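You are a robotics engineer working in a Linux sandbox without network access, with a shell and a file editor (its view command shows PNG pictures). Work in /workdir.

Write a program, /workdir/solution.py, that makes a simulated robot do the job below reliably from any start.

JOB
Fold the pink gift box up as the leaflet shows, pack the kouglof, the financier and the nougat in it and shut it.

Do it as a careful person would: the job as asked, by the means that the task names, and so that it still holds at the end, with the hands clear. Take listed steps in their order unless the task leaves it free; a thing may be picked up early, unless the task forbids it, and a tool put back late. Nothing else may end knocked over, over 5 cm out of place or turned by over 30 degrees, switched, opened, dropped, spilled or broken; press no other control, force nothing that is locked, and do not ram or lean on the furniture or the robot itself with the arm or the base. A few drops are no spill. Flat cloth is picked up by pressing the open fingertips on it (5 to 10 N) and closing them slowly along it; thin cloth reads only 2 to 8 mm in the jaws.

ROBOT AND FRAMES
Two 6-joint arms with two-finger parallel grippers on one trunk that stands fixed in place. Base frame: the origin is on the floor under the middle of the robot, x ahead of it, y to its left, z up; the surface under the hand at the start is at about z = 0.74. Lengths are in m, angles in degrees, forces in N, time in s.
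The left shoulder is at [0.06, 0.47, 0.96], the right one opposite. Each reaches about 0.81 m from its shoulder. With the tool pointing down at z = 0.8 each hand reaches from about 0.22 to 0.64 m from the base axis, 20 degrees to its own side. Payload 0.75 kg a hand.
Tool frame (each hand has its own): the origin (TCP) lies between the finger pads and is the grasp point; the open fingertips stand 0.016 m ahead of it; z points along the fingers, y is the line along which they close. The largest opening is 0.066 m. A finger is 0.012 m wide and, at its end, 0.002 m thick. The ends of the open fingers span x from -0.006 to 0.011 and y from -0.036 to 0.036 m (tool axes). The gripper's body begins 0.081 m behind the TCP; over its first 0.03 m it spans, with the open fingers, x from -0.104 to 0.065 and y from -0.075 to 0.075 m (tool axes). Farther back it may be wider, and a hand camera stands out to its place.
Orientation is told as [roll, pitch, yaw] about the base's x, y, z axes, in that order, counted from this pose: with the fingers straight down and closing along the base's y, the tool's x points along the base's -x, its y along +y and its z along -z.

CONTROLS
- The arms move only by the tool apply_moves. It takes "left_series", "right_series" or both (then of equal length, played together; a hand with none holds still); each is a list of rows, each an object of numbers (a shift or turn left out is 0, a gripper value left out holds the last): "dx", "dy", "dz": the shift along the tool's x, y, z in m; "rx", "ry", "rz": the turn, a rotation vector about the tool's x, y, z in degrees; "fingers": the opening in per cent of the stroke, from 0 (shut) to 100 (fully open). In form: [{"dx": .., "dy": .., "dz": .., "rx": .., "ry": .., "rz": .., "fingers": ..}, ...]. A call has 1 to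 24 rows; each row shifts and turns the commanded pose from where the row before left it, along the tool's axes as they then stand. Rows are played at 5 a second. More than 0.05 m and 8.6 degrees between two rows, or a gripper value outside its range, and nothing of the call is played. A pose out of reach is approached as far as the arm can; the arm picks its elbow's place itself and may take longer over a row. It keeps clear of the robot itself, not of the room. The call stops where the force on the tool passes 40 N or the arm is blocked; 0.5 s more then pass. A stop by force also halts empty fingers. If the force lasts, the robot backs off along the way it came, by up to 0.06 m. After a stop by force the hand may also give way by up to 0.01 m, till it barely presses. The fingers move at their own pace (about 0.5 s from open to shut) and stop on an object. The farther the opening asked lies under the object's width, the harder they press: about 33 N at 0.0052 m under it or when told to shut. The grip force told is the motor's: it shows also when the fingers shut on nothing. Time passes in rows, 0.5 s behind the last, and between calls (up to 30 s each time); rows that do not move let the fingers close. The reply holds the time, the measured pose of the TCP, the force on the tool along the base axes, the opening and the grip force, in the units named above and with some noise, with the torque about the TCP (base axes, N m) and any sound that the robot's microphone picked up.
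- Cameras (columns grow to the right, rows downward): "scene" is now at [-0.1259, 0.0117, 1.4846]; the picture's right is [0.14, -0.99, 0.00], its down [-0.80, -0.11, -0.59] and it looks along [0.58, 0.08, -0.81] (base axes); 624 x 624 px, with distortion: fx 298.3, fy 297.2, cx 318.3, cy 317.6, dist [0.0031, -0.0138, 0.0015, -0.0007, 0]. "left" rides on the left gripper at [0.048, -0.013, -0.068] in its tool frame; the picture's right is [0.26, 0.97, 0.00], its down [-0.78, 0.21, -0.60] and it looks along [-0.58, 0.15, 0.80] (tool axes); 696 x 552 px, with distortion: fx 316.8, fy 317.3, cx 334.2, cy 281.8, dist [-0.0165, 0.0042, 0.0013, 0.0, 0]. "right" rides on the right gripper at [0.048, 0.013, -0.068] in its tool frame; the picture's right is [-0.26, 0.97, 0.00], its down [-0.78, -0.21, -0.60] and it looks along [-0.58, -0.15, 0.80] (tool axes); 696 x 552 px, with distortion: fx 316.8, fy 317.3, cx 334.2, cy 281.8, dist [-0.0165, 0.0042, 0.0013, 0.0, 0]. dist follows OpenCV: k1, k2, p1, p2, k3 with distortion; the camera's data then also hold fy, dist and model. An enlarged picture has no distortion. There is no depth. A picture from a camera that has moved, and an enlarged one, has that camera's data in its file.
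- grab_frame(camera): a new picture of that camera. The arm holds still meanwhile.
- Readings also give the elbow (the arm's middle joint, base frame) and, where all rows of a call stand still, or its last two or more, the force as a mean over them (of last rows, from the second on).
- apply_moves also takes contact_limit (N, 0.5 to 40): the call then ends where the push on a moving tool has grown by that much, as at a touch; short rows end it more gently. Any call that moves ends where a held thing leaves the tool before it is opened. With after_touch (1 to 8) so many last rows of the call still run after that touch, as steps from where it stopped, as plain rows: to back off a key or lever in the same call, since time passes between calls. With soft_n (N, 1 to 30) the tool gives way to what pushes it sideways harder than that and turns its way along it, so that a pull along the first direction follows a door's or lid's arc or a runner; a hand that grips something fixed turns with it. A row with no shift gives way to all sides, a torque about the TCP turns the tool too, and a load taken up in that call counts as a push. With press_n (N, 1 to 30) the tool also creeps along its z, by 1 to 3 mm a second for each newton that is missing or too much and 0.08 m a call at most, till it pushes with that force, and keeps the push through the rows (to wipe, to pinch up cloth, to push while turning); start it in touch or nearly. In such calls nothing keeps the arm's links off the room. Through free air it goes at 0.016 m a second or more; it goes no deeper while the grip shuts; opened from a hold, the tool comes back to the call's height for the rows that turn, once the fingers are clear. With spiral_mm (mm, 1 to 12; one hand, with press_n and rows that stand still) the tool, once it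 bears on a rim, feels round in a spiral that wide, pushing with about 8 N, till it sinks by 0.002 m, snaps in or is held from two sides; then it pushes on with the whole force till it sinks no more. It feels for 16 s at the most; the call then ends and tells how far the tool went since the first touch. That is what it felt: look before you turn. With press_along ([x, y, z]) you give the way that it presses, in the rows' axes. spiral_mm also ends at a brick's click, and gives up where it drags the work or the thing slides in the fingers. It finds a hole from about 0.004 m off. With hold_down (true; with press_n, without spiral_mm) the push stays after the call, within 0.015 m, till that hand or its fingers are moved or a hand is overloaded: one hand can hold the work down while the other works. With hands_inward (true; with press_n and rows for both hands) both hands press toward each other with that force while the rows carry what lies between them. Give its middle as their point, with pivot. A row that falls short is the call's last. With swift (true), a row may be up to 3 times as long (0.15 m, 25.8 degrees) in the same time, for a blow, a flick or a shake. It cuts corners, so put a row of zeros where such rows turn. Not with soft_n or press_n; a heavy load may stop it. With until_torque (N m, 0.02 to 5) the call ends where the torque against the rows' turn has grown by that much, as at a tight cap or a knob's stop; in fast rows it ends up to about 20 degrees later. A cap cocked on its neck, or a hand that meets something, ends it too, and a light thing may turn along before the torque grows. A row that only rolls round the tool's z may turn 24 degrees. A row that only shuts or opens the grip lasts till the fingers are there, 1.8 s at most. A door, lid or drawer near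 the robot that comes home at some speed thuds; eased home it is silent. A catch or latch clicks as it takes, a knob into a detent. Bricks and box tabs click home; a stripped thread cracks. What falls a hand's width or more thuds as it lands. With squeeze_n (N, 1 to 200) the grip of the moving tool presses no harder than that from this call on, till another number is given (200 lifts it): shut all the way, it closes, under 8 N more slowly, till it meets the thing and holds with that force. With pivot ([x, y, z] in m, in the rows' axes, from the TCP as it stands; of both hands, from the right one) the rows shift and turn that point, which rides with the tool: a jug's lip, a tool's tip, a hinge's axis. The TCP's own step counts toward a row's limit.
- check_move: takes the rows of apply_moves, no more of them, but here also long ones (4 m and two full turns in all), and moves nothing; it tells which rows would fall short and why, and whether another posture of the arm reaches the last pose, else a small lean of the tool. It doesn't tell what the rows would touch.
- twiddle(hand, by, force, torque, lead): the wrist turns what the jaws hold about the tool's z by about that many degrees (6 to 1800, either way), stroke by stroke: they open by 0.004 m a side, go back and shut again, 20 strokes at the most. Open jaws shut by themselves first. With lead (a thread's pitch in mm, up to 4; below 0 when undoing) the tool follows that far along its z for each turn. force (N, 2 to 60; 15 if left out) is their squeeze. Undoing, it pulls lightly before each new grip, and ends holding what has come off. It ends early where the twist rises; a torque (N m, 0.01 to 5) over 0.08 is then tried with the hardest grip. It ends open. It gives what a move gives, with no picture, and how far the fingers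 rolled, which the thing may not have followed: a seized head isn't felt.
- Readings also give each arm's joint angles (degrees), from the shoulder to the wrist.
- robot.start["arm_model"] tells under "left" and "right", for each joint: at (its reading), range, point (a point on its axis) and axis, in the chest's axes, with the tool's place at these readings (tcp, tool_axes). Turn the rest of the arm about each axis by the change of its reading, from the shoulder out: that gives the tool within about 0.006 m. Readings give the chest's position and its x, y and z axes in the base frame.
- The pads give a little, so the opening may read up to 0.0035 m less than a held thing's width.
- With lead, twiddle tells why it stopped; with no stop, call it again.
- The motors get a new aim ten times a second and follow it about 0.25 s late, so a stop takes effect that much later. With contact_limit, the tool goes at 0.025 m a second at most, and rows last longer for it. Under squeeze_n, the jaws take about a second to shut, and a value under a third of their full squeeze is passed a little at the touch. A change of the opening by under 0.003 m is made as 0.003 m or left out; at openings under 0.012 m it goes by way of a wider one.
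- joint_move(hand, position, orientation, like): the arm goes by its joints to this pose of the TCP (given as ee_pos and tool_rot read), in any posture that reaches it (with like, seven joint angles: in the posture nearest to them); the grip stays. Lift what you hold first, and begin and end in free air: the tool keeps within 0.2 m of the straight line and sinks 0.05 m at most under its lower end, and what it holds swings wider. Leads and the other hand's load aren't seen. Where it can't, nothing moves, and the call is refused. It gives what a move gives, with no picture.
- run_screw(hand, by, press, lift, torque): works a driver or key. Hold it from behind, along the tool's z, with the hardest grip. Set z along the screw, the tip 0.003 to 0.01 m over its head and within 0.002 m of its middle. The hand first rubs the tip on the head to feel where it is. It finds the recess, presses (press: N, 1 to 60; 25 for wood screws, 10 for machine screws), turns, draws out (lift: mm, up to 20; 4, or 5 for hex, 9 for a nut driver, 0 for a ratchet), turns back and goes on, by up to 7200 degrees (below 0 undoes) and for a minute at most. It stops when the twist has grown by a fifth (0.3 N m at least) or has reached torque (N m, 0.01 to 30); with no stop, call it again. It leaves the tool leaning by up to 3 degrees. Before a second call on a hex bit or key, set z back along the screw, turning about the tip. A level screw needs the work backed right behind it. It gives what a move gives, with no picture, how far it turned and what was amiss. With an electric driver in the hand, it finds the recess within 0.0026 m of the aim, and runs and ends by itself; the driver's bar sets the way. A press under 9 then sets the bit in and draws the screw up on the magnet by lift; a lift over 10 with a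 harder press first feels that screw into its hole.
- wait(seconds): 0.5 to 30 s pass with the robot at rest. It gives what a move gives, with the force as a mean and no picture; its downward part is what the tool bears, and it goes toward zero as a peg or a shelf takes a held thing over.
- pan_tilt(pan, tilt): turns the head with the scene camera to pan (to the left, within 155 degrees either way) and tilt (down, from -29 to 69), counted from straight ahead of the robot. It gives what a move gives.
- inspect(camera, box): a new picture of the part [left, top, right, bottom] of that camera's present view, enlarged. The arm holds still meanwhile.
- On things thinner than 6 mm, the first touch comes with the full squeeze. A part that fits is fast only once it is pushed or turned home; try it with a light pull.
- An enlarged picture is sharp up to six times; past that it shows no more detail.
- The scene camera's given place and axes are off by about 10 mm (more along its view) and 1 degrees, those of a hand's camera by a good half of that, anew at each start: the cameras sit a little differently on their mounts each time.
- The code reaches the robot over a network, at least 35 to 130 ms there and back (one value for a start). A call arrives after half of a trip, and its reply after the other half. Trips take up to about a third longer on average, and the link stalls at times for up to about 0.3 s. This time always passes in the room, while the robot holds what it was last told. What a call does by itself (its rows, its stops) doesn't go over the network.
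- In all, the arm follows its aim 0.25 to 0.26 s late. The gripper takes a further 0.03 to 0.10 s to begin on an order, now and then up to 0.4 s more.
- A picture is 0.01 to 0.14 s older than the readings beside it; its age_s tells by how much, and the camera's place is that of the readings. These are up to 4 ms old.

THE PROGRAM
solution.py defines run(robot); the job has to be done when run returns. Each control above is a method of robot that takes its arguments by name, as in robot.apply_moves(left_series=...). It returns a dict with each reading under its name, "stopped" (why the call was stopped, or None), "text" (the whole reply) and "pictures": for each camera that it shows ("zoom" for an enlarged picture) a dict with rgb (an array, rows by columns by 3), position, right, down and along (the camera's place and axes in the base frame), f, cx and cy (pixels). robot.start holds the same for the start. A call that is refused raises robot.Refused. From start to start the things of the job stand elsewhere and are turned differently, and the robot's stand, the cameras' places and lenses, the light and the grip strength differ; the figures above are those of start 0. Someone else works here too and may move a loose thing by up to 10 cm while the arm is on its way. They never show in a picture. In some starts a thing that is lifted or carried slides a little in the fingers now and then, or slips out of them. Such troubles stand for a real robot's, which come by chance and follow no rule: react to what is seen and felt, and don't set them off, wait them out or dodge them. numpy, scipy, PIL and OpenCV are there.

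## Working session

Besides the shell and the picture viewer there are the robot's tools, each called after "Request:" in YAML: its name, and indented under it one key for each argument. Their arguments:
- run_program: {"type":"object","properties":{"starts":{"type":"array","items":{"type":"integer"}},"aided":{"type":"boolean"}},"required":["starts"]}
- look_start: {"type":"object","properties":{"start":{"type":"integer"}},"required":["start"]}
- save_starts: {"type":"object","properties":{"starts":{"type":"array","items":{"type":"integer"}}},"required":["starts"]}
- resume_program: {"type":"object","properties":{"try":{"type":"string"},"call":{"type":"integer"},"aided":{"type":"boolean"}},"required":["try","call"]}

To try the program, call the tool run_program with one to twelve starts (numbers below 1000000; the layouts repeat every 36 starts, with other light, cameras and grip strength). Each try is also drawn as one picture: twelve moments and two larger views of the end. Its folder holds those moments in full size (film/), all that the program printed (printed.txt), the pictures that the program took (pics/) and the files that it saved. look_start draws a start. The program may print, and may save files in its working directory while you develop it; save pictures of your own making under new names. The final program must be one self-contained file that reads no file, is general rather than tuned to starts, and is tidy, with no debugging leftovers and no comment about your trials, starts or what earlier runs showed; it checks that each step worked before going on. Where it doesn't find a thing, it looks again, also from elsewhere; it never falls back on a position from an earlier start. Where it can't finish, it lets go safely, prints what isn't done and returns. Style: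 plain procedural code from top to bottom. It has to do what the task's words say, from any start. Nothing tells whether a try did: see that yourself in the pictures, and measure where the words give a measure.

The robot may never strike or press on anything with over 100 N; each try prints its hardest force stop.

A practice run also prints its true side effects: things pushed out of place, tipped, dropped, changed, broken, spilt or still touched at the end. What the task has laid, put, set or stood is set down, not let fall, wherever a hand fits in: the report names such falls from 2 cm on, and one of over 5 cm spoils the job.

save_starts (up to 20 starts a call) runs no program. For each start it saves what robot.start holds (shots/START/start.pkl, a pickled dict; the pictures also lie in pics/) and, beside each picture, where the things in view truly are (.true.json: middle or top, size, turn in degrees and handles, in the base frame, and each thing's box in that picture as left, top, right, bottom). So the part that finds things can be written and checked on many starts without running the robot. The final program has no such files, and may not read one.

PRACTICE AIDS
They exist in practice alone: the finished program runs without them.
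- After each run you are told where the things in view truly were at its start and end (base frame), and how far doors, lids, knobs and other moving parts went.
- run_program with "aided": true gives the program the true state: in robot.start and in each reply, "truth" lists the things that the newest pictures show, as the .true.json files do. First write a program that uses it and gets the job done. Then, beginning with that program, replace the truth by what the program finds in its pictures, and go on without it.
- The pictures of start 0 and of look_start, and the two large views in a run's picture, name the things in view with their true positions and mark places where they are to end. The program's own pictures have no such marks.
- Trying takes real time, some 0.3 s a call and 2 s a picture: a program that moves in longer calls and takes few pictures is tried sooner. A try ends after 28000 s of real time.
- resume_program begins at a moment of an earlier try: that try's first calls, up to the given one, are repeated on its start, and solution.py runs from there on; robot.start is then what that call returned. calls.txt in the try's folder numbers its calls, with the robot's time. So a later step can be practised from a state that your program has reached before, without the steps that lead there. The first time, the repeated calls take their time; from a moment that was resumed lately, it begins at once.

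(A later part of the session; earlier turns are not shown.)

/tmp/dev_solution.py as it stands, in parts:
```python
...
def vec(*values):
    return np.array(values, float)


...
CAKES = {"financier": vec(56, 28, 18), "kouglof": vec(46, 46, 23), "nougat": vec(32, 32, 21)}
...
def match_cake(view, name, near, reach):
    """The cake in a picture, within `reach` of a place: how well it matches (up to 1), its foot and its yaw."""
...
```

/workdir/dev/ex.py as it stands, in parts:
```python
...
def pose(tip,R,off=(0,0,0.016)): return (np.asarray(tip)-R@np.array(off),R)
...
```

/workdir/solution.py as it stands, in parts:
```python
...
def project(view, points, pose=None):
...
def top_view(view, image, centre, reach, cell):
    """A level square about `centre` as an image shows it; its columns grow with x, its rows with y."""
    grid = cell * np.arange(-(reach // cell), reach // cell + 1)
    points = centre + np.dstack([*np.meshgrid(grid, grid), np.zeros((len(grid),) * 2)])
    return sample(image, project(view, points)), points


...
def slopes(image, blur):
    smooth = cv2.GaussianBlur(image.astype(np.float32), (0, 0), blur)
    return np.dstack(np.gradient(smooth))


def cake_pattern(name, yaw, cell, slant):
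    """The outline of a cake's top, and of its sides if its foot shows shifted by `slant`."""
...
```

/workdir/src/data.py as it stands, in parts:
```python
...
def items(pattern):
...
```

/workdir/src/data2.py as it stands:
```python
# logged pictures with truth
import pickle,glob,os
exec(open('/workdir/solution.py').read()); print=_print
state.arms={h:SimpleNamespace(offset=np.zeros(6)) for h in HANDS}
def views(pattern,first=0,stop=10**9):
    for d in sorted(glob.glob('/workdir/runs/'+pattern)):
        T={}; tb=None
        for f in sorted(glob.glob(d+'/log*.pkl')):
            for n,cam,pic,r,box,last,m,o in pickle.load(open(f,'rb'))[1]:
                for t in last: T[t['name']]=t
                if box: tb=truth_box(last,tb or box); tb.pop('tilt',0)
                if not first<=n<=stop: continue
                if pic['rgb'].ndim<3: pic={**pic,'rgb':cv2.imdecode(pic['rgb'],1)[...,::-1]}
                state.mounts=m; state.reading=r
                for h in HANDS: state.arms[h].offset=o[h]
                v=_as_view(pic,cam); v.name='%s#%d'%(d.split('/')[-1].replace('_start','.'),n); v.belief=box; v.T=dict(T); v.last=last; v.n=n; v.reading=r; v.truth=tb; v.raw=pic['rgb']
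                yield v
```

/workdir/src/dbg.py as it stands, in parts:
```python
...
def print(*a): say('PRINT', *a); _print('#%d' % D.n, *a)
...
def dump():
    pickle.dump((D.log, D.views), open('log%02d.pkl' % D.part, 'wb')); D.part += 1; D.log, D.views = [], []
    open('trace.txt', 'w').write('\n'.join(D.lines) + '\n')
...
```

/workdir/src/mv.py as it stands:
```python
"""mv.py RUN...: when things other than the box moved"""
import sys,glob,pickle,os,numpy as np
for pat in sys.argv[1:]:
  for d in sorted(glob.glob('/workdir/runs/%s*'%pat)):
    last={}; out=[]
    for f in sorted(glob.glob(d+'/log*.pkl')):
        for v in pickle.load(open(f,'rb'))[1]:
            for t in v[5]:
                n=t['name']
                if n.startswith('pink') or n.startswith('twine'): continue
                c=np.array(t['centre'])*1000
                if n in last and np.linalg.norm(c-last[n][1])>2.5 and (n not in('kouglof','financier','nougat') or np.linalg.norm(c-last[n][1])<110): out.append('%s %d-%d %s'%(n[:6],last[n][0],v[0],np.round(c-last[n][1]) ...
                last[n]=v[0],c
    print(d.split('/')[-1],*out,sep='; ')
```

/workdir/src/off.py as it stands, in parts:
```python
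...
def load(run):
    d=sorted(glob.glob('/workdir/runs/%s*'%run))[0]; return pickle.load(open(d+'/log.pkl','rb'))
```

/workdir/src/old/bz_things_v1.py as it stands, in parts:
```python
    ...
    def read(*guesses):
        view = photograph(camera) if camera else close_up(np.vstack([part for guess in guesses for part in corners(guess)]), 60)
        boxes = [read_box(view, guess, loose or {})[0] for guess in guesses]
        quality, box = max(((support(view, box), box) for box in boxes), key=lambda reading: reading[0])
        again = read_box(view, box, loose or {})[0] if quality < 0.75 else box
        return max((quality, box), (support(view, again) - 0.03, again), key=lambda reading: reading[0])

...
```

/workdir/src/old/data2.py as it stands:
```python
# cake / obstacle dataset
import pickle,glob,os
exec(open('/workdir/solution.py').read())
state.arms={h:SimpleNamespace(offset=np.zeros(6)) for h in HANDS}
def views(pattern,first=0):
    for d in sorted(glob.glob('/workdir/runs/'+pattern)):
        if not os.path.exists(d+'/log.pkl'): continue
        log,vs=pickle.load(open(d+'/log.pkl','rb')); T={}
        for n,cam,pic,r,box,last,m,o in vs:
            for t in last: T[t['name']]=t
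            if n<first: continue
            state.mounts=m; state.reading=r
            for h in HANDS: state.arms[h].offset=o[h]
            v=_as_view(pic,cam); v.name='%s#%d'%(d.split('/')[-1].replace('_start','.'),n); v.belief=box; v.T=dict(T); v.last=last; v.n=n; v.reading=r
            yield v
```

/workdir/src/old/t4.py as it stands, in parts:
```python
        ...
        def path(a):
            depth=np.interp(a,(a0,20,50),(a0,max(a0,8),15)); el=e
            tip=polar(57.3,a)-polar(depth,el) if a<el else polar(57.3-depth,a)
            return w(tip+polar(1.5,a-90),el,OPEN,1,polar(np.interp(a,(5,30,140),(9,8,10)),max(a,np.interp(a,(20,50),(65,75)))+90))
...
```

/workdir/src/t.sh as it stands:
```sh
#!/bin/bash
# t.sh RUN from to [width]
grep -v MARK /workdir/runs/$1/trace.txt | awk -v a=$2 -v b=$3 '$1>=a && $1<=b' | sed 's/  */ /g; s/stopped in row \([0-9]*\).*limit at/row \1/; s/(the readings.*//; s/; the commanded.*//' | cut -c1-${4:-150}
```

```bash
cd /workdir/src; python3 sum.py 111 | cut -c1-330; python3 mv.py 111 | grep gold; ./t.sh 111_start42 640 800 130 | grep -v "look\|plan" | head -50
```

```text
start36 slide*2 carry*7 square_back.r*1 raise_side.l*2 | 536:STOP; 536:While raising the left side: a move was stopped: stopped in row 5 (left hand): the f; 614:STOP(left); 804:STOP(left); 806:STOP(left); 851:0.64
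start37 carry*10 square_back.r*1 | 752:STOP(left); 787:flap 66!92
start38 carry*8 square_back.r*1 crease_top.l*3 roll_over.l*4 click_home.l*2 bend_flap.l*2 | 259:0.59lid 85!-9; 557:lt 40!57,li 60!38; 564:lt 41!57; 565:lt 42!57; 605:li 64!49; 667:lt 87!70,li 93!109; 674:lt 93!70,li 92!109; 675:lt 93!70,li 91!109; 678:lt 92!70; 687:li 89!109; 693:STOP(left); 694:STOP(left); 900:STOP(left); 943:S
start39 carry*6 square_back.r*1 roll_over.r*2 click_home.r*2 raise_side.l*2 | 402:rt 34!63,ri 36!4; 417:rt 85!70,ri 92!107; 441:STOP(left); 442:STOP(left); 506:STOP; 506:While raising the left side: a move was stopped: stopped in row 5 (left hand): the f; 633:STOP(left); 770:STOP(left); 825:0.62
start40 carry*10 square_back.r*1 | 572:lt 40!56; 762:STOP(left); 804:0.66
start41 carry*10 square_back.r*1 | 595:lt 69!54; 604:STOP(left); 677:STOP(left); 678:STOP(left); 828:STOP(left); 830:STOP(left); 871:0.65
start42 carry*11 square_back.r*1 pack.financier*5 withdraw*5 pack.nougat*2 | 463:STOP(left); 575:lt 39!56,li 41!25; 596:STOP(left); 674:While packing the cakes: the financier is not under the hand.; 685:While packing the cakes: the financier is not under the hand.; 697:While packing the cakes: the financier is not under the hand
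start44 carry*6 square_back.r*1 | 410:rt 40!57,ri 41!21; 525:lt 35!56,li 41!23; 584:STOP(left); 721:STOP(left); 723:STOP(left); 767:flap 107!91; 784:0.66flap 107!88
start45 slide*2 tip.flap*2 carry*6 square_back.r*1 | 30:front 63!-0; 33:front 63!-0; 39:front 63!0; 43:front 63!0; 45:front 63!0; 50:front 63!0; 651:STOP(left); 794:STOP(left); 831:flap 75!92
start53 slide*3 tip.flap*2 carry*11 tip.r.inner*2 square_back.r*1 | 905:STOP(left); 906:STOP(left)
 645 peak (329 103 -96) rw 172 l[-19 -8 3 e 0 -1 0 F 1 2 23 g0] r[66 73 114 e 0 1 -0 F 6 -5 3 g7]
 647 == 13 work_at((315, 50, -42), (3, 1.5, 1.5), 35, np.inf)
 647 == 14 pack_cakes()
 654 cake financier q 0.94 [ 416. -239.] 96 ([0.412, -0.244, 0.753], 97.0, 0)
 655 cake kouglof q 0.79 [ 496. -228.] 0 ([0.492, -0.235, 0.755], 97.0, 0)
 656 cake nougat q 0.95 [ 339. -251.] 6 ([0.333, -0.254, 0.754], 97.0, 0)
 656 carry [315. 50. -42.]
 663 grip l[41 -48 31 e 1 3 -1 F -2 -1 0 g2]
 668 pack financier
 674 PRINT While packing the cakes: the financier is not under the hand.
 674 withdraw
 680 cake financier q 1.05 [ 416. -239.] 96 ([0.412, -0.244, 0.753], 97.0, 0)
 681 cake kouglof q 0.90 [ 496. -228.] 0 ([0.492, -0.235, 0.755], 97.0, 0)
 682 cake nougat q 1.06 [ 339. -251.] 6 ([0.333, -0.254, 0.754], 97.0, 0)
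 682 pack financier
 685 PRINT While packing the cakes: the financier is not under the hand.
 685 withdraw
 691 cake financier q 1.04 [ 416. -239.] 96 ([0.412, -0.244, 0.753], 97.0, 0)
 692 cake kouglof q 0.90 [ 496. -228.] 0 ([0.492, -0.235, 0.755], 97.0, 0)
 693 cake nougat q 1.06 [ 339. -251.] 6 ([0.333, -0.254, 0.754], 97.0, 0)
 693 pack financier
 697 PRINT While packing the cakes: the financier is not under the hand.
 697 withdraw
 703 cake financier q 1.04 [ 416. -239.] 96 ([0.412, -0.244, 0.753], 97.0, 0)
 704 cake kouglof q 0.90 [ 496. -228.] 0 ([0.492, -0.235, 0.755], 97.0, 0)
 705 cake nougat q 1.06 [ 339. -251.] 6 ([0.333, -0.254, 0.754], 97.0, 0)
 705 pack financier
 708 PRINT While packing the cakes: the financier is not under the hand.
 708 withdraw
 714 cake financier q 1.04 [ 416. -239.] 96 ([0.412, -0.244, 0.753], 97.0, 0)
 715 cake kouglof q 0.90 [ 496. -228.] 0 ([0.492, -0.235, 0.755], 97.0, 0)
 716 cake nougat q 1.06 [ 339. -251.] 6 ([0.333, -0.254, 0.754], 97.0, 0)
 716 carry [315. 40. -57.]
 722 grip l[42 -51 32 e 2 0 0 F -2 2 3 g2]
 727 pack financier
 736 grip r[298 -83 7 e 1 -1 -3 F -0 -0 2 g27]
 738 peak (312 44 -56) r[298 -83 7 e 1 -1 -3 F -0 -0 2 g27]
 745 pack kouglof
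 761 grip r[329 -8 11 e -0 3 0 F 1 4 2 g44]
 763 peak (312 44 -56) r[329 -8 11 e -0 3 0 F 0 3 2 g44]
 772 pack nougat
 783 grip r[258 -153 13 e 0 2 3 F 0 0 -0 g31]
 785 peak (311 45 -56) r[258 -152 13 e 0 2 3 F 1 0 1 g31]
 787 PRINT While packing the cakes: the cake has slipped out of the fingers.
 787 withdraw
 793 cake financier q 1.07 [293. 96.] 54 ([0.291, 0.095, 0.752], -126.0, 0)
 794 cake kouglof q 0.83 [328. 55.] 0 ([0.326, 0.056, 0.754], -35.0, 0)
 795 cake nougat q 0.92 [ 323. -208.] 51 ([0.315, -0.209, 0.758], 143.0, 9)
 795 pack nougat
```

```bash
cd /workdir/src; sed -n '/^CAKES/,$p' bz_things.py; cat vw.py
```

```text
CAKES = {"financier": vec(56, 28, 18), "kouglof": vec(46, 46, 23), "nougat": vec(32, 32, 21)}
DISH_TOP = TABLE + 4


def top_view(view, image, centre, reach, cell):
    """A level square about `centre` as an image shows it; its columns grow with x, its rows with y."""
    grid = cell * np.arange(-(reach // cell), reach // cell + 1)
    points = centre + np.dstack([*np.meshgrid(grid, grid), np.zeros((len(grid),) * 2)])
    return sample(image, project(view, points)), points


def rectangle(centre, length, width, yaw):
    return centre + np.array([(1, 1, 0), (1, -1, 0), (-1, -1, 0), (-1, 1, 0)]) * (length / 2, width / 2, 0) @ turn(Z, yaw).T


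def slopes(image, blur):
    smooth = cv2.GaussianBlur(image.astype(np.float32), (0, 0), blur)
    return np.dstack(np.gradient(smooth))


def cake_pattern(name, yaw, cell, slant):
    """The outline of a cake's top, and of its sides if its foot shows shifted by `slant`."""
    half = int(44 / cell)
    if name == "kouglof":
        radius = cell * np.hypot(*np.mgrid[-half:half + 1, -half:half + 1])
        shape = np.interp(radius, (5, 8, 15, 21), (-1.5, 1, 1, 0))
    else:
        top = rectangle(0, *(CAKES[name][:2] - 1), yaw)[:, :2]
        outline = cv2.convexHull(np.float32(np.r_[top, top + slant[:2]]))[:, 0]
        shape = silhouette([outline / cell + half], (2 * half + 1,) * 2)
    edges = slopes(shape, 1)
    return edges / np.linalg.norm(edges, axis=2).sum()


def match_cake(view, name, near, reach):
    """The cake in a picture, within `reach` of a place: how well it matches (up to 1), its foot and its yaw."""
    height, cell, sight = CAKES[name][2], 1 if reach < 60 else 2, view.pose[0] - near
    rgb, points = top_view(view, view.rgb, near + Z * height, reach + 44, cell)
    red, green, blue = np.moveaxis(np.log(rgb + 25), -1, 0)
    edges = slopes(4 * (green - red) if name == "financier" else np.minimum(green, blue), 1.2 / cell) / cell
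    edges /= np.maximum(np.linalg.norm(edges, axis=2, keepdims=True), 0.025)
    found, half = [], int(44 / cell)
    slants = [0 * sight] + [np.clip(0.9 * height * sight / sight[2], -14, 14)] * (name == "financier")
    for yaw, slant in itertools.product(range(0, {"financier": 180, "kouglof": 1, "nougat": 90}[name], 3 * cell), slants):
        _, best, _, (i, j) = cv2.minMaxLoc(cv2.matchTemplate(edges, cake_pattern(name, yaw, cell, slant), cv2.TM_CCORR))
        found.append(SimpleNamespace(quality=best, foot=points[j + half, i + half] - Z * height, yaw=yaw))
    return max(found, key=lambda cake: cake.quality)


def largest_patch(mask, points):
    """The table points of a mask's largest connected part, thin lines left out."""
    count, labels, stats, _ = cv2.connectedComponentsWithStats(cv2.morphologyEx(np.uint8(mask), cv2.MORPH_OPEN, np.ones((5, 5))))
    return points[labels == 1 + np.argmax(stats[1:, cv2.CC_STAT_AREA])] if count > 1 else np.zeros((0, 3))


def filled(centre, length, width, yaw, spacing=12):
    """Points that cover a level rectangle."""
    sides = [np.linspace(-size / 2, size / 2, 2 + int(size / spacing)) for size in (length, width)]
    return centre + np.array(list(itertools.product(*sides, [0]))) @ turn(Z, yaw).T


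def bounding_rectangle(points, height):
    centre, size, yaw = cv2.minAreaRect(points[:, :2].astype(np.float32))
    return vec(*centre, TABLE + height), *size, yaw


def survey_table():
    """Find the dish, the slate and the leaflet, which the box and the hands have to keep clear of."""
    for view in overviews():
        layers, points = top_view(view, np.dstack([view.rgb, view.colours[..., 0]]), vec(450, 100, TABLE), 560, 3)
        red, green, blue = np.moveaxis(np.log(layers[..., :3] + 8), -1, 0)
        x, y = points[..., 0], points[..., 1]
        table = (x > 215) & (x < 740)
        tint = blue - green + 0.5 * (red - green)
        dish = largest_patch(table & (y < 150) & (tint < np.median(tint[table]) - 0.22) & (red > np.median(red[table]) - 0.3), points)
        if len(dish) * 9 > 12000:
            break
    else:
        raise Trouble("the cake dish is not in sight")
    centre, length, width, yaw = bounding_rectangle(dish, 5)
    state.dish = np.r_[filled(centre, length + 4, width + 4, yaw), filled(centre + 20 * Z, length - 50, width - 50, yaw)]
    state.fixtures = np.zeros((0, 3))
    slate = largest_patch((x > 290) & (x < 660) & (y > 300) & (red < np.median(red[table]) - 0.3), points)
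    if len(slate):
        slate = slate[slate[:, 1] < slate[:, 1].min() + 50]
        state.fixtures = filled(vec(slate[:, 0].mean() - 10, slate[:, 1].min() + 40, TABLE + 5), 310, 84, 0)
    blank = silhouette([(c[:, :2] - points[0, 0, :2]) / 3 for c in corners(state.box)], x.shape)
    drawings = (layers[..., 3] > 0.9) & (x > 500) & (y > -200) & (y < slate[:, 1].min(initial=600) - 30)
    drawings &= ~cv2.dilate(blank, np.ones((7, 7))).astype(bool)
    drawings = points[cv2.erode(np.uint8(drawings), np.ones((9, 9))) > 0]
    state.leaflet = drawings[:, 0].min() - 28 if len(drawings) else 700
    across = drawings[drawings[:, 0] < state.leaflet + 140, 1] if len(drawings) else vec(0, 300)
    sheet = [(state.leaflet + 0.2 * z, y, TABLE + z) for y in np.arange(across.min() - 40, across.max() + 50, 15)
             for z in range(0, 281, 20)]
    state.fixtures = np.r_[state.fixtures, sheet]
    state.obstacles = np.r_[state.fixtures, state.dish]


def support(view, box):
    """How much of the outline that should be in sight a picture bears out, up to 1."""
    strength, due, edges = evidence(view, box)
    return np.sum(strength > 0.3) / (8 + due.sum())


def look(loose=None, *alternatives, camera=None, suspects=()):
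    """Bring the box's model up to date.

    `loose` gives the range of each hinge that may have turned far, each alternative other angles that hinges may have taken;
    the hinges in `suspects` are checked even if the picture casts no doubt on them.
    """
    def picture(guesses):
        return photograph(camera) if camera else close_up(np.vstack([part for guess in guesses for part in corners(guess)]), 60)

    def best(boxes):
        return max(boxes, key=lambda box: agreement(view, box))

    guesses = [state.box, *[{**state.box, **angles} for angles in alternatives]]
    view = picture(guesses)
    box = best([read_box(view, guess, loose or {}) for guess in guesses])
    if support(view, box) > 0.7:
        box = revised(view, box, suspects)
    if support(view, box) < 0.78:
        overview = photograph("scene")
        guesses = [state.box, *[search(overview, guess, 130, range(-40, 41, 4))[0] for guess in (state.box, box)]]
        view = picture(guesses)
        box = best([box] + [read_box(view, guess, loose or {}) for guess in guesses])
        box = best([revised(view, refined(view, guess, ()), suspects) for guess in (box, state.box)[:1 + (support(view, box) < 0.7)]])
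    if support(view, box) < 0.45:
        raise Trouble("the box is not in sight")
    state.box, state.support = box, support(view, box)
# vw.py RUN first stop [model]: logged pictures side by side -> /tmp/o.png
import sys
exec(open('/workdir/src/data2.py').read())
out=[]
for v in views(sys.argv[1],int(sys.argv[2]),int(sys.argv[3])):
    im=np.ascontiguousarray(v.raw)
    if len(sys.argv)>4:
        for c in corners(v.belief): cv2.polylines(im,[np.round(project(v,c)).astype(np.int32)],True,(0,0,255),1)
    im=cv2.resize(im,(int(480*im.shape[1]/im.shape[0]),480),interpolation=cv2.INTER_AREA); cv2.putText(im,str(v.n),(5,20),0,0.7,(255,255,0),2); out.append(im)
out=out[:6]
if len(out)>3: out=[cv2.resize(o,(480,480)) for o in out]+[np.zeros((480,480,3),'u1')]*(6-len(out)); im=np.vstack([np.hstack(out[:3]),np.hstack(out[3:])])
else: im=np.hstack(out)
cv2.imwrite('/tmp/o.png',im[...,::-1])
```

```bash
cd /workdir/src; cat data2.py; python3 - <<'EOF'
exec(open('/workdir/src/data2.py').read())
for v in views('111_start42',668,736):
    if v.camera=='right': print(v.n, np.round(v.pose[0]), [ (n, round(c.quality,2), np.round(c.foot[:2]), c.yaw) for n,p in (('financier',(416,-239)),('kouglof',(496,-228))) for c in [match_cake(v,n,vec(*p,744),14)]])
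EOF
python3 vw.py 111_start42 673 675
```

```text
# logged pictures with truth
import pickle,glob,os
exec(open('/workdir/solution.py').read()); print=_print
state.arms={h:SimpleNamespace(offset=np.zeros(6)) for h in HANDS}
def views(pattern,first=0,stop=10**9):
    for d in sorted(glob.glob('/workdir/runs/'+pattern)):
        T={}; tb=None
        for f in sorted(glob.glob(d+'/log*.pkl')):
            for n,cam,pic,r,box,last,m,o in pickle.load(open(f,'rb'))[1]:
                for t in last: T[t['name']]=t
                if box: tb=truth_box(last,tb or box); tb.pop('tilt',0)
                if not first<=n<=stop: continue
                if pic['rgb'].ndim<3: pic={**pic,'rgb':cv2.imdecode(pic['rgb'],1)[...,::-1]}
                state.mounts=m; state.reading=r
                for h in HANDS: state.arms[h].offset=o[h]
                v=_as_view(pic,cam); v.name='%s#%d'%(d.split('/')[-1].replace('_start','.'),n); v.belief=box; v.T=dict(T); v.last=last; v.n=n; v.reading=r; v.truth=tb; v.raw=pic['rgb']
                yield v
674 [ 406. -263.  875.] [('financier', 0.68, array([ 417., -244.]), 99), ('kouglof', 0.67, array([ 494., -234.]), 0)]
685 [ 406. -264.  875.] [('financier', 0.67, array([ 417., -244.]), 99), ('kouglof', 0.65, array([ 494., -234.]), 0)]
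697 [ 406. -264.  874.] [('financier', 0.68, array([ 417., -244.]), 99), ('kouglof', 0.66, array([ 494., -234.]), 0)]
708 [ 405. -264.  875.] [('financier', 0.69, array([ 417., -244.]), 99), ('kouglof', 0.67, array([ 494., -234.]), 0)]
731 [ 406. -260.  876.] [('financier', 0.7, array([ 417., -244.]), 99), ('kouglof', 0.43, array([ 494., -234.]), 0)]
```

View /tmp/o.png

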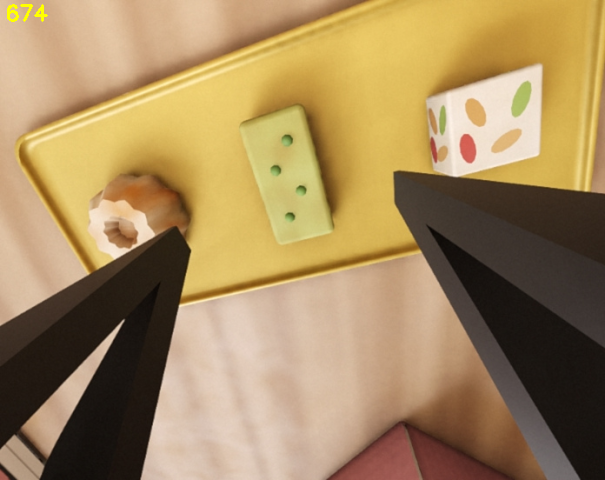

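```bash
cd /workdir/src; cat > /tmp/cq.py <<'EOF'
exec(open('/workdir/src/data2.py').read())
import pickle
out=[]
for pat in ('099_*','105_*','111_*'):
  for d in sorted(glob.glob('/workdir/runs/'+pat)):
    L=open(d+'/trace.txt').read().split('\n')
    a=[int(l.split()[0]) for l in L if '== 14' in l]; b=[int(l.split()[0]) for l in L if '== 15' in l]
    if not a or not b: continue
    try:
      cakecalls={int(l.split()[0]) for l in L if ' cake ' in l}
      for v in views(os.path.basename(d),a[0],b[0]):
        if v.camera=='right' or v.n in cakecalls:
            T={t['name']:t for t in v.last if t['name'] in CAKES}
            allT={n:v.T[n] for n in CAKES if n in v.T}
            out.append(SimpleNamespace(name=v.name,camera=v.camera,rgb=v.rgb,T=T,allT=allT,**{k:x for k,x in vars(v).items() if k not in('name','camera','rgb','T','raw','colours','reading','last','belief','truth')}))
    except Exception as e: print(d,e)
print(len(out),sum(o.camera=='right' for o in out), list(vars(out[0])))
pickle.dump(out,open('/tmp/cakeviews.pkl','wb'))
EOF
python3 /tmp/cq.py; ls -la /tmp/cakeviews.pkl
```

```text
266 88 ['name', 'camera', 'rgb', 'T', 'allT', 'told', 'focal', 'centre', 'dist', 'pose', 'n']
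-rw-r--r-- 1 agent agent 1237696595 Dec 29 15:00 /tmp/cakeviews.pkl
```

```bash
cd /workdir/src; cat > /tmp/cq2.py <<'EOF'
exec(open('/workdir/solution.py').read()); print=_print
import pickle,sys
V=[v for v in pickle.load(open('/tmp/cakeviews.pkl','rb')) if v.camera=='right']
pickle.dump(V,open('/tmp/cakeviews_r.pkl','wb'))
for name in CAKES:
    tr=[];fa=[]
    for v in V:
        if name in v.T:
            c=np.array(v.T[name]['centre'])*1000
            if np.hypot(*(c-v.pose[0])[:2])<60:
                m=match_cake(v,name,vec(*c[:2],744),14); tr.append((round(m.quality,2),v.name,np.round(m.foot[:2]-c[:2])))
        for other in v.T:
            if other!=name:
                c=np.array(v.T[other]['centre'])*1000
                if np.hypot(*(c-v.pose[0])[:2])<60:
                    m=match_cake(v,name,vec(*c[:2],744),35)
                    fa.append(round(m.quality,2))
    tr.sort(key=lambda t:t[0]); print(name,'true',[t[0] for t in tr],'\n  worst',tr[:3],'\n  false',sorted(fa)[-8:])
EOF
python3 /tmp/cq2.py
```

```text
financier true [0.67, 0.68, 0.68, 0.69, 0.7, 0.7, 0.72, 0.76, 0.77, 0.79, 0.81, 0.83, 0.84, 0.84, 0.84, 0.85, 0.85, 0.85, 0.87, 0.88, 0.88, 0.89, 0.89, 0.89, 0.89, 0.89, 0.9, 0.91, 0.91, 0.91] 
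  worst [(0.67, '111.42#685', array([5., 0.])), (0.68, '111.42#674', array([5., 0.])), (0.68, '111.42#697', array([5., 0.]))] 
  false [0.65, 0.65, 0.65, 0.65, 0.66, 0.68, 0.69, 0.69]
kouglof true [0.72, 0.73, 0.76, 0.77, 0.78, 0.78, 0.78, 0.78, 0.79, 0.79, 0.79, 0.79, 0.79, 0.8, 0.8, 0.8, 0.8, 0.81, 0.81, 0.81, 0.81, 0.81, 0.82, 0.82, 0.83, 0.83, 0.85] 
  worst [(0.72, '111.42#751', array([5., 3.])), (0.73, '111.37#677', array([ 7., -2.])), (0.76, '099.13#725', array([-1.,  4.]))] 
  false [0.35, 0.35, 0.36, 0.36, 0.37, 0.39, 0.39, 0.4]
nougat true [0.83, 0.9, 0.91, 0.91, 0.91, 0.92, 0.94, 0.95, 0.95, 0.95, 0.95, 0.95, 0.95, 0.95, 0.95, 0.96, 0.96, 0.96, 0.96, 0.96, 0.96, 0.96, 0.96, 0.96, 0.96, 0.97, 0.97, 0.97] 
  worst [(0.83, '099.19#719', array([ 0., -4.])), (0.9, '111.42#776', array([4., 0.])), (0.91, '099.12#698', array([-5.,  1.]))] 
  false [0.76, 0.77, 0.77, 0.77, 0.78, 0.78, 0.79, 0.79]
```

```bash
cd /workdir/src; cat > /tmp/cq3.py <<'EOF'
exec(open('/workdir/solution.py').read()); print=_print
import pickle,sys
V=pickle.load(open('/tmp/cakeviews.pkl','rb'))
def mk(feat,blur,floor):
  def match(view, near, reach,name='financier'):
    height, cell, sight = CAKES[name][2], 1 if reach < 60 else 2, view.pose[0] - near
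    rgb, points = top_view(view, view.rgb, near + Z * height, reach + 44, cell)
    red, green, blue = np.moveaxis(np.log(rgb + 25), -1, 0)
    edges = slopes(feat(red,green,blue), blur / cell) / cell
    edges /= np.maximum(np.linalg.norm(edges, axis=2, keepdims=True), floor)
    found, half = [], int(44 / cell)
    slants = [0 * sight] + [np.clip(0.9 * height * sight / sight[2], -14, 14)] * (name == "financier")
    for yaw, slant in itertools.product(range(0, 180, 3 * cell), slants):
        _, best, _, (i, j) = cv2.minMaxLoc(cv2.matchTemplate(edges, PAT(name, yaw, cell, tuple(np.round(slant))), cv2.TM_CCORR))
        found.append(SimpleNamespace(quality=best, foot=points[j + half, i + half] - Z * height, yaw=yaw))
    return max(found, key=lambda cake: cake.quality)
  return match
import functools
PAT=functools.lru_cache(None)(lambda n,y,c,s:cake_pattern(n,y,c,np.array(s)))
name='financier'
for tag,m in (('4gr 1.2',mk(lambda r,g,b:4*(g-r),1.2,.025)),('4gr 2 .012',mk(lambda r,g,b:4*(g-r),2,.012)),('4gr 1.6 .012',mk(lambda r,g,b:4*(g-r),1.6,.012)),('4gr 2.5 .012',mk(lambda r,g,b:4*(g-r),2.5,.012)),('4gr 2 .02',mk(lambda r,g,b:4*(g-r),2,.02))):
  print(tag)
  for cam in('right','scene'):
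    tr=[];fa=[];er=[]
    for v in [v for v in V if (v.camera=='right')==(cam=='right')][::1 if cam=='right' else 2]:
        for other in v.T:
            c=np.array(v.T[other]['centre'])*1000
            p=project(v,c[None])[0]
            if cam=='right' and np.hypot(*(c-v.pose[0])[:2])>60 or not(40<p[0]<v.rgb.shape[1]-40 and 40<p[1]<v.rgb.shape[0]-40): continue
            if other==name:
                k=m(v,vec(*c[:2],744),14); tr.append(round(k.quality,2)); er.append(abs((k.yaw-v.T[other]['yaw']+90)%180-90))
            else: fa.append(round(m(v,vec(*c[:2],744),25).quality,2))
    print('  ',cam,len(tr),'true',sorted(tr)[:9],'med',np.median(tr),'false',sorted(fa)[-5:],'yaw',sorted(er)[-4:])
EOF
python3 /tmp/cq3.py
```

```text
4gr 1.2
   right 30 true [0.67, 0.68, 0.68, 0.69, 0.7, 0.7, 0.72, 0.76, 0.77] med 0.845 false [0.65, 0.65, 0.66, 0.67, 0.69] yaw [2.0, 2.0, 2.0, 3.0]
   scene 87 true [0.8, 0.8, 0.9, 0.9, 0.9, 0.9, 0.91, 0.91, 0.92] med 0.96 false [0.72, 0.73, 0.73, 0.73, 0.8] yaw [2.0, 2.0, 2.0, 2.0]
4gr 2 .012
   right 30 true [0.77, 0.86, 0.86, 0.87, 0.88, 0.88, 0.89, 0.9, 0.92] med 0.94 false [0.71, 0.71, 0.71, 0.72, 0.73] yaw [2.0, 2.0, 2.0, 3.0]
   scene 87 true [0.91, 0.91, 0.94, 0.95, 0.95, 0.95, 0.95, 0.96, 0.96] med 0.97 false [0.81, 0.81, 0.83, 0.84, 0.88] yaw [2.0, 2.0, 3.0, 3.0]
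4gr 1.6 .012
   right 30 true [0.75, 0.79, 0.81, 0.81, 0.81, 0.83, 0.83, 0.84, 0.86] med 0.91 false [0.69, 0.7, 0.7, 0.71, 0.72] yaw [2.0, 2.0, 2.0, 3.0]
   scene 87 true [0.88, 0.88, 0.93, 0.93, 0.94, 0.94, 0.94, 0.95, 0.95] med 0.97 false [0.78, 0.79, 0.8, 0.82, 0.87] yaw [2.0, 2.0, 3.0, 3.0]
4gr 2.5 .012
   right 30 true [0.79, 0.87, 0.91, 0.92, 0.92, 0.92, 0.93, 0.95, 0.95] med 0.96 false [0.72, 0.72, 0.73, 0.74, 0.74] yaw [2.0, 2.0, 2.0, 3.0]
   scene 87 true [0.93, 0.93, 0.94, 0.95, 0.95, 0.95, 0.95, 0.96, 0.96] med 0.97 false [0.83, 0.83, 0.84, 0.86, 0.89] yaw [3.0, 3.0, 3.0, 3.0]
4gr 2 .02
   right 30 true [0.76, 0.85, 0.85, 0.85, 0.85, 0.86, 0.87, 0.9, 0.91] med 0.93 false [0.69, 0.69, 0.7, 0.7, 0.7] yaw [2.0, 2.0, 2.0, 3.0]
   scene 87 true [0.9, 0.9, 0.93, 0.94, 0.94, 0.94, 0.94, 0.95, 0.95] med 0.97 false [0.79, 0.8, 0.81, 0.83, 0.86] yaw [2.0, 2.0, 3.0, 3.0]
```

```bash
cd /workdir/src; ./t.sh 111_start38 250 270 170; echo; ./t.sh 111_start38 545 700 170 | grep -v "pressed\|grip"; echo;  ./t.sh 111_start36 528 552 200; ./t.sh 111_start39 498 522 200
```

```text
 254 peak (411 153 -109) front 38 l[-96 -73 20 e -1 -2 -2 F 0 -9 24 g56]
 259 look (437 158 -93 tilt 30) front 17 back 80 | q 0.59 E [ 5.4 -1.9 -5.6] lid 85!-9

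 545 look (333 104 -95) lt 56 li 26 | q 0.95 lt 62!56
 545 roll_over left
 545 plan l (-90,8,0) | box -13
 557 look (335 102 -97) li 38 | q 0.96 lt 40!57 li 60!38
 564 look (335 100 -97) lid -10 lo 52 | q 0.96 lt 41!57 li 52!38
 565 look (335 100 -97) | q 0.96 lt 42!57 li 51!38
 565 plan r (-45,14,180) | q6 4
 578 crease_top left
 592 peak (335 100 -97) lo 58 lt 91 li 22 l[-120 -8 58 e -16 -1 -4 F -6 -18 34 g0] r[48 -5 3 e -1 -1 1 F -1 0 22 g0]
 594 look (336 99 -98) lo 52 lt 57 li 38 | q 0.97 lt 46!57 li 48!38
 594 roll_over left
 594 plan l (-90,8,0) | box -14
 605 look (339 97 -100) li 49 | q 0.92 lt 43!57 li 64!49
 612 look (338 95 -100) | q 0.96 lt 46!57 li 59!49
 612 carry [330. 110. -97.]
 613 look (338 95 -100) | q 0.96 lt 47!57 li 59!49
 616 look (338 95 -100) | q 0.95 lt 47!57 li 58!49
 623 look (334 108 -97) | q 0.96 lt 48!57 li 58!49
 624 plan r (-45,14,180) | q6 4
 636 crease_top left
 649 peak (334 108 -98) lt 60 li 60 l[-107 -8 60 e -3 -1 -2 F 1 -13 30 g0] r[50 -5 3 e 0 0 1 F -3 1 21 g0]
 651 look (334 108 -98) lo 49 lt 57 li 49 | q 0.97 lt 50!57
 651 roll_over left
 651 plan l (-90,8,0) | box -16
 661 look (335 105 -99) lo 90 lt 69 li 109 | q 0.96 lt 80!69 li 98!109
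 661 click_home left
 667 look (335 106 -99) | q 0.96 lt 87!70 li 93!109
 674 look (335 104 -99) lbe 90 | q 0.91 lt 93!70 li 92!109
 675 look (335 104 -99) | q 0.95 lt 93!70 li 91!109
 675 plan r (-45,14,180) | q6 2
 678 look (335 104 -99) | q 0.97 lt 92!70
 687 look (335 103 -99) | q 0.96 li 89!109
 687 roll_over left
 693 STOP stopped in row 3 (left hand): the held thing left the tool
 694 STOP stopped in row 7 (left hand): the held thing left the tool
 698 look (334 101 -99) lt 77 li 102 | q 0.96 
 698 click_home left

 530 look (328 115 -95) lbe 89 | q 0.96 
 530 raise_side left
 536 STOP row 5 44 N 
 536 PRINT While raising the left side: a move was stopped: row 5 44 N 
 536 withdraw
 546 look (328 116 -95) | q 0.96 
 498 peak (326 109 -97) lbe 150 l[-79 29 24 e 2 4 3 F -0 -2 1 g0] r[29 -1 4 e 1 -1 0 F -4 1 22 g0]
 501 look (326 109 -97) lbe 89 | q 0.97 
 501 raise_side left
 506 STOP row 5 48 N 
 506 PRINT While raising the left side: a move was stopped: row 5 48 N 
 506 withdraw
 516 look (326 109 -97) | q 0.97 
```

```bash
cd /workdir/src; cat /tmp/lg.py | head -20; python3 /tmp/lg.py 111_start39 503 506 left; python3 /tmp/lg.py 111_start36 533 536 left;  python3 /tmp/lg.py 111_start39 517 523 left; grep -n -A48 "^def play" a_base.py
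```

```text
import sys,os,pickle,glob
os.chdir('/tmp'); exec(open('/workdir/solution.py').read())
run_,a,b,h=sys.argv[1],int(sys.argv[2]),int(sys.argv[3]),sys.argv[4]
box=None
L=[];V=[]
for f in sorted(glob.glob('/workdir/runs/%s/log*.pkl'%run_)):
    l,v=pickle.load(open(f,'rb')); L+=l; V+=[(x[0],x[4]) for x in v]
for n,stack,hands,arms,r in L:
    if a<=n<=b and h in hands:
        state.reading=r; cmd,aim,push,way,sag,off,op=arms[h]; state.arms={h:SimpleNamespace(offset=off)}
        state.box=([x for m,x in V if m>=n]+[V[-1][1]])[0]; B=turn(Z,state.box['yaw']); p,ax=actual(h); f=lambda v:'%.1f %.1f %.1f'%tuple(B.T@v)
        _print(n,stack[-1:] and stack[-1][:7],'at',f(p-at(0,0,0)),'e',f(p-aim[0]),'rot',f(rotation_vector(ax@aim[1].T)),'F',f(force(h)),'M %.0f %.0f'%tuple(1000*B.T@r[h+'_moment'])[:2],'g %.1f/%.0f'%(gap(h),op),'sag',*["%.1f"%s for s in sag])
503 raise_s at -201.3 -6.0 78.1 e 3.4 0.7 -1.6 rot 4.9 0.7 -12.9 F 0.4 3.0 -1.0 M -18 -22 g 66.0/66 sag 0.0 0.0 0.0 0.0 0.0 0.0
504 raise_s at -205.4 -6.0 80.4 e -0.7 0.6 0.7 rot 0.2 0.0 -0.1 F -0.4 2.7 -1.2 M -43 25 g 66.0/66 sag 0.0 0.0 0.0 0.0 0.0 0.0
505 raise_s at -205.9 -7.7 19.5 e -1.2 -1.0 -0.2 rot -0.2 0.4 -0.0 F -0.2 0.2 1.5 M -16 -32 g 66.0/66 sag 0.0 0.0 0.0 0.0 0.0 0.0
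506 raise_s at -205.0 -7.3 15.9 e -115.0 -0.6 -72.5 rot -1.0 15.1 2.2 F -1.3 -1.9 2.9 M -16 139 g 66.0/45 sag 0.0 0.0 0.0 0.0 0.0 0.0
533 raise_s at -205.8 -6.1 80.1 e -0.8 0.6 0.4 rot 0.6 0.2 -0.1 F 0.1 1.4 -2.5 M -10 -1 g 65.9/66 sag 0.0 0.0 0.0 0.0 0.0 0.0
534 raise_s at -206.0 -10.0 19.4 e -1.0 -3.3 -0.4 rot -0.3 0.3 -0.3 F -0.0 0.4 0.8 M -29 -13 g 65.9/66 sag 0.0 0.0 0.0 0.0 0.0 0.0
535 raise_s at -204.2 -6.4 19.3 e 0.8 0.3 -0.4 rot 0.1 -0.1 -0.3 F 0.5 -2.5 1.0 M 24 53 g 65.9/66 sag 0.0 -0.2 0.2 -0.7 0.0 0.4
536 raise_s at -203.8 -4.5 16.6 e -113.8 2.1 -71.8 rot -0.4 15.0 2.4 F -1.1 -1.2 2.2 M -54 125 g 65.9/45 sag 0.0 -0.2 0.2 -0.7 0.0 0.4
261:def play(paths, **options):
262-    """Play rows, given for one hand or both, in calls of at most 24."""
263-    for hand, rows in paths.items():
264-        for row in rows:
265-            if not reachable(hand, row.pose):
266-                raise Trouble("the %s arm does not reach %s" % (hand, np.round(row.pose[0])))
267-    queue = [{hand: (compensate(hand, row), row.opening) for hand, rows in paths.items() for row in rows[i:i + 1] or rows[-1:]}
268-             for i in range(max(map(len, paths.values())))]
269-    while queue:
270-        queue, before = in_short_steps(queue), {hand: vars(arm).copy() for hand, arm in state.arms.items()}
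271-        rows = {hand + "_series": series(hand, [command[hand] for command in queue[:24]]) for hand in queue[0]}
272-        stopped = call("apply_moves", **rows, **options)["stopped"]
273-        if not stopped:
274-            queue = queue[24:]
275-            continue
276-        for hand in HANDS:
277-            resume_from_here(hand)
278-        row = re.search(r"row (\d+).*held thing left", stopped)
279-        if not row:
280-            raise Trouble("a move was stopped: " + stopped)
281-        # Card that slides off a finger is no mishap: the other hand takes up its hold again, and the move goes on.
282-        for hand, arm in state.arms.items():
283-            vars(arm).update(before[hand], command=arm.command)
284-        idle = {hand: (arm["command"], arm["opening"]) for hand, arm in before.items() if hand not in paths}
285-        waiting = {hand: (state.arms[hand].command, opening) for hand, (_, opening) in queue[int(row.group(1)) - 1].items()}
286-        queue = [{**idle, **command} for command in [waiting] * 3 + queue[int(row.group(1)) - 1:]]
287-
288-
289-def move(hand, *keys, step=30.0, angle=7.0, **options):
290-    """Go through waypoints on straight lines, by at most `step` and `angle` a row."""
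291-    play({hand: interpolate(hand, keys, step, angle)}, **options)
292-
293-
294-def joint_rows(hand, first, last):
295-    """Rows that go from one waypoint to another by the joints, which is safe from the wrist's limits."""
296-    start, end = inverse(hand, first.pose), inverse(hand, last.pose)
297-    probes = [forward(hand, start + (end - start) * share) for share in np.linspace(0, 1, 9)]
298-    count = math.ceil(8 * max(distance(a, b, 36, 7.2) for a, b in zip(probes, probes[1:])) - 1e-3)
299-    opening = state.arms[hand].opening if last.opening is None else last.opening
300-    return [key(*forward(hand, start + (end - start) * i / count), opening) for i in range(1, count + 1)]
301-
302-
303-def here(hand):
304-    arm = state.arms[hand]
305-    return key(*arm.aim, arm.opening)
306-
307-
308-def swing(hand, goal):
309-    if not reachable(hand, goal.pose):
```

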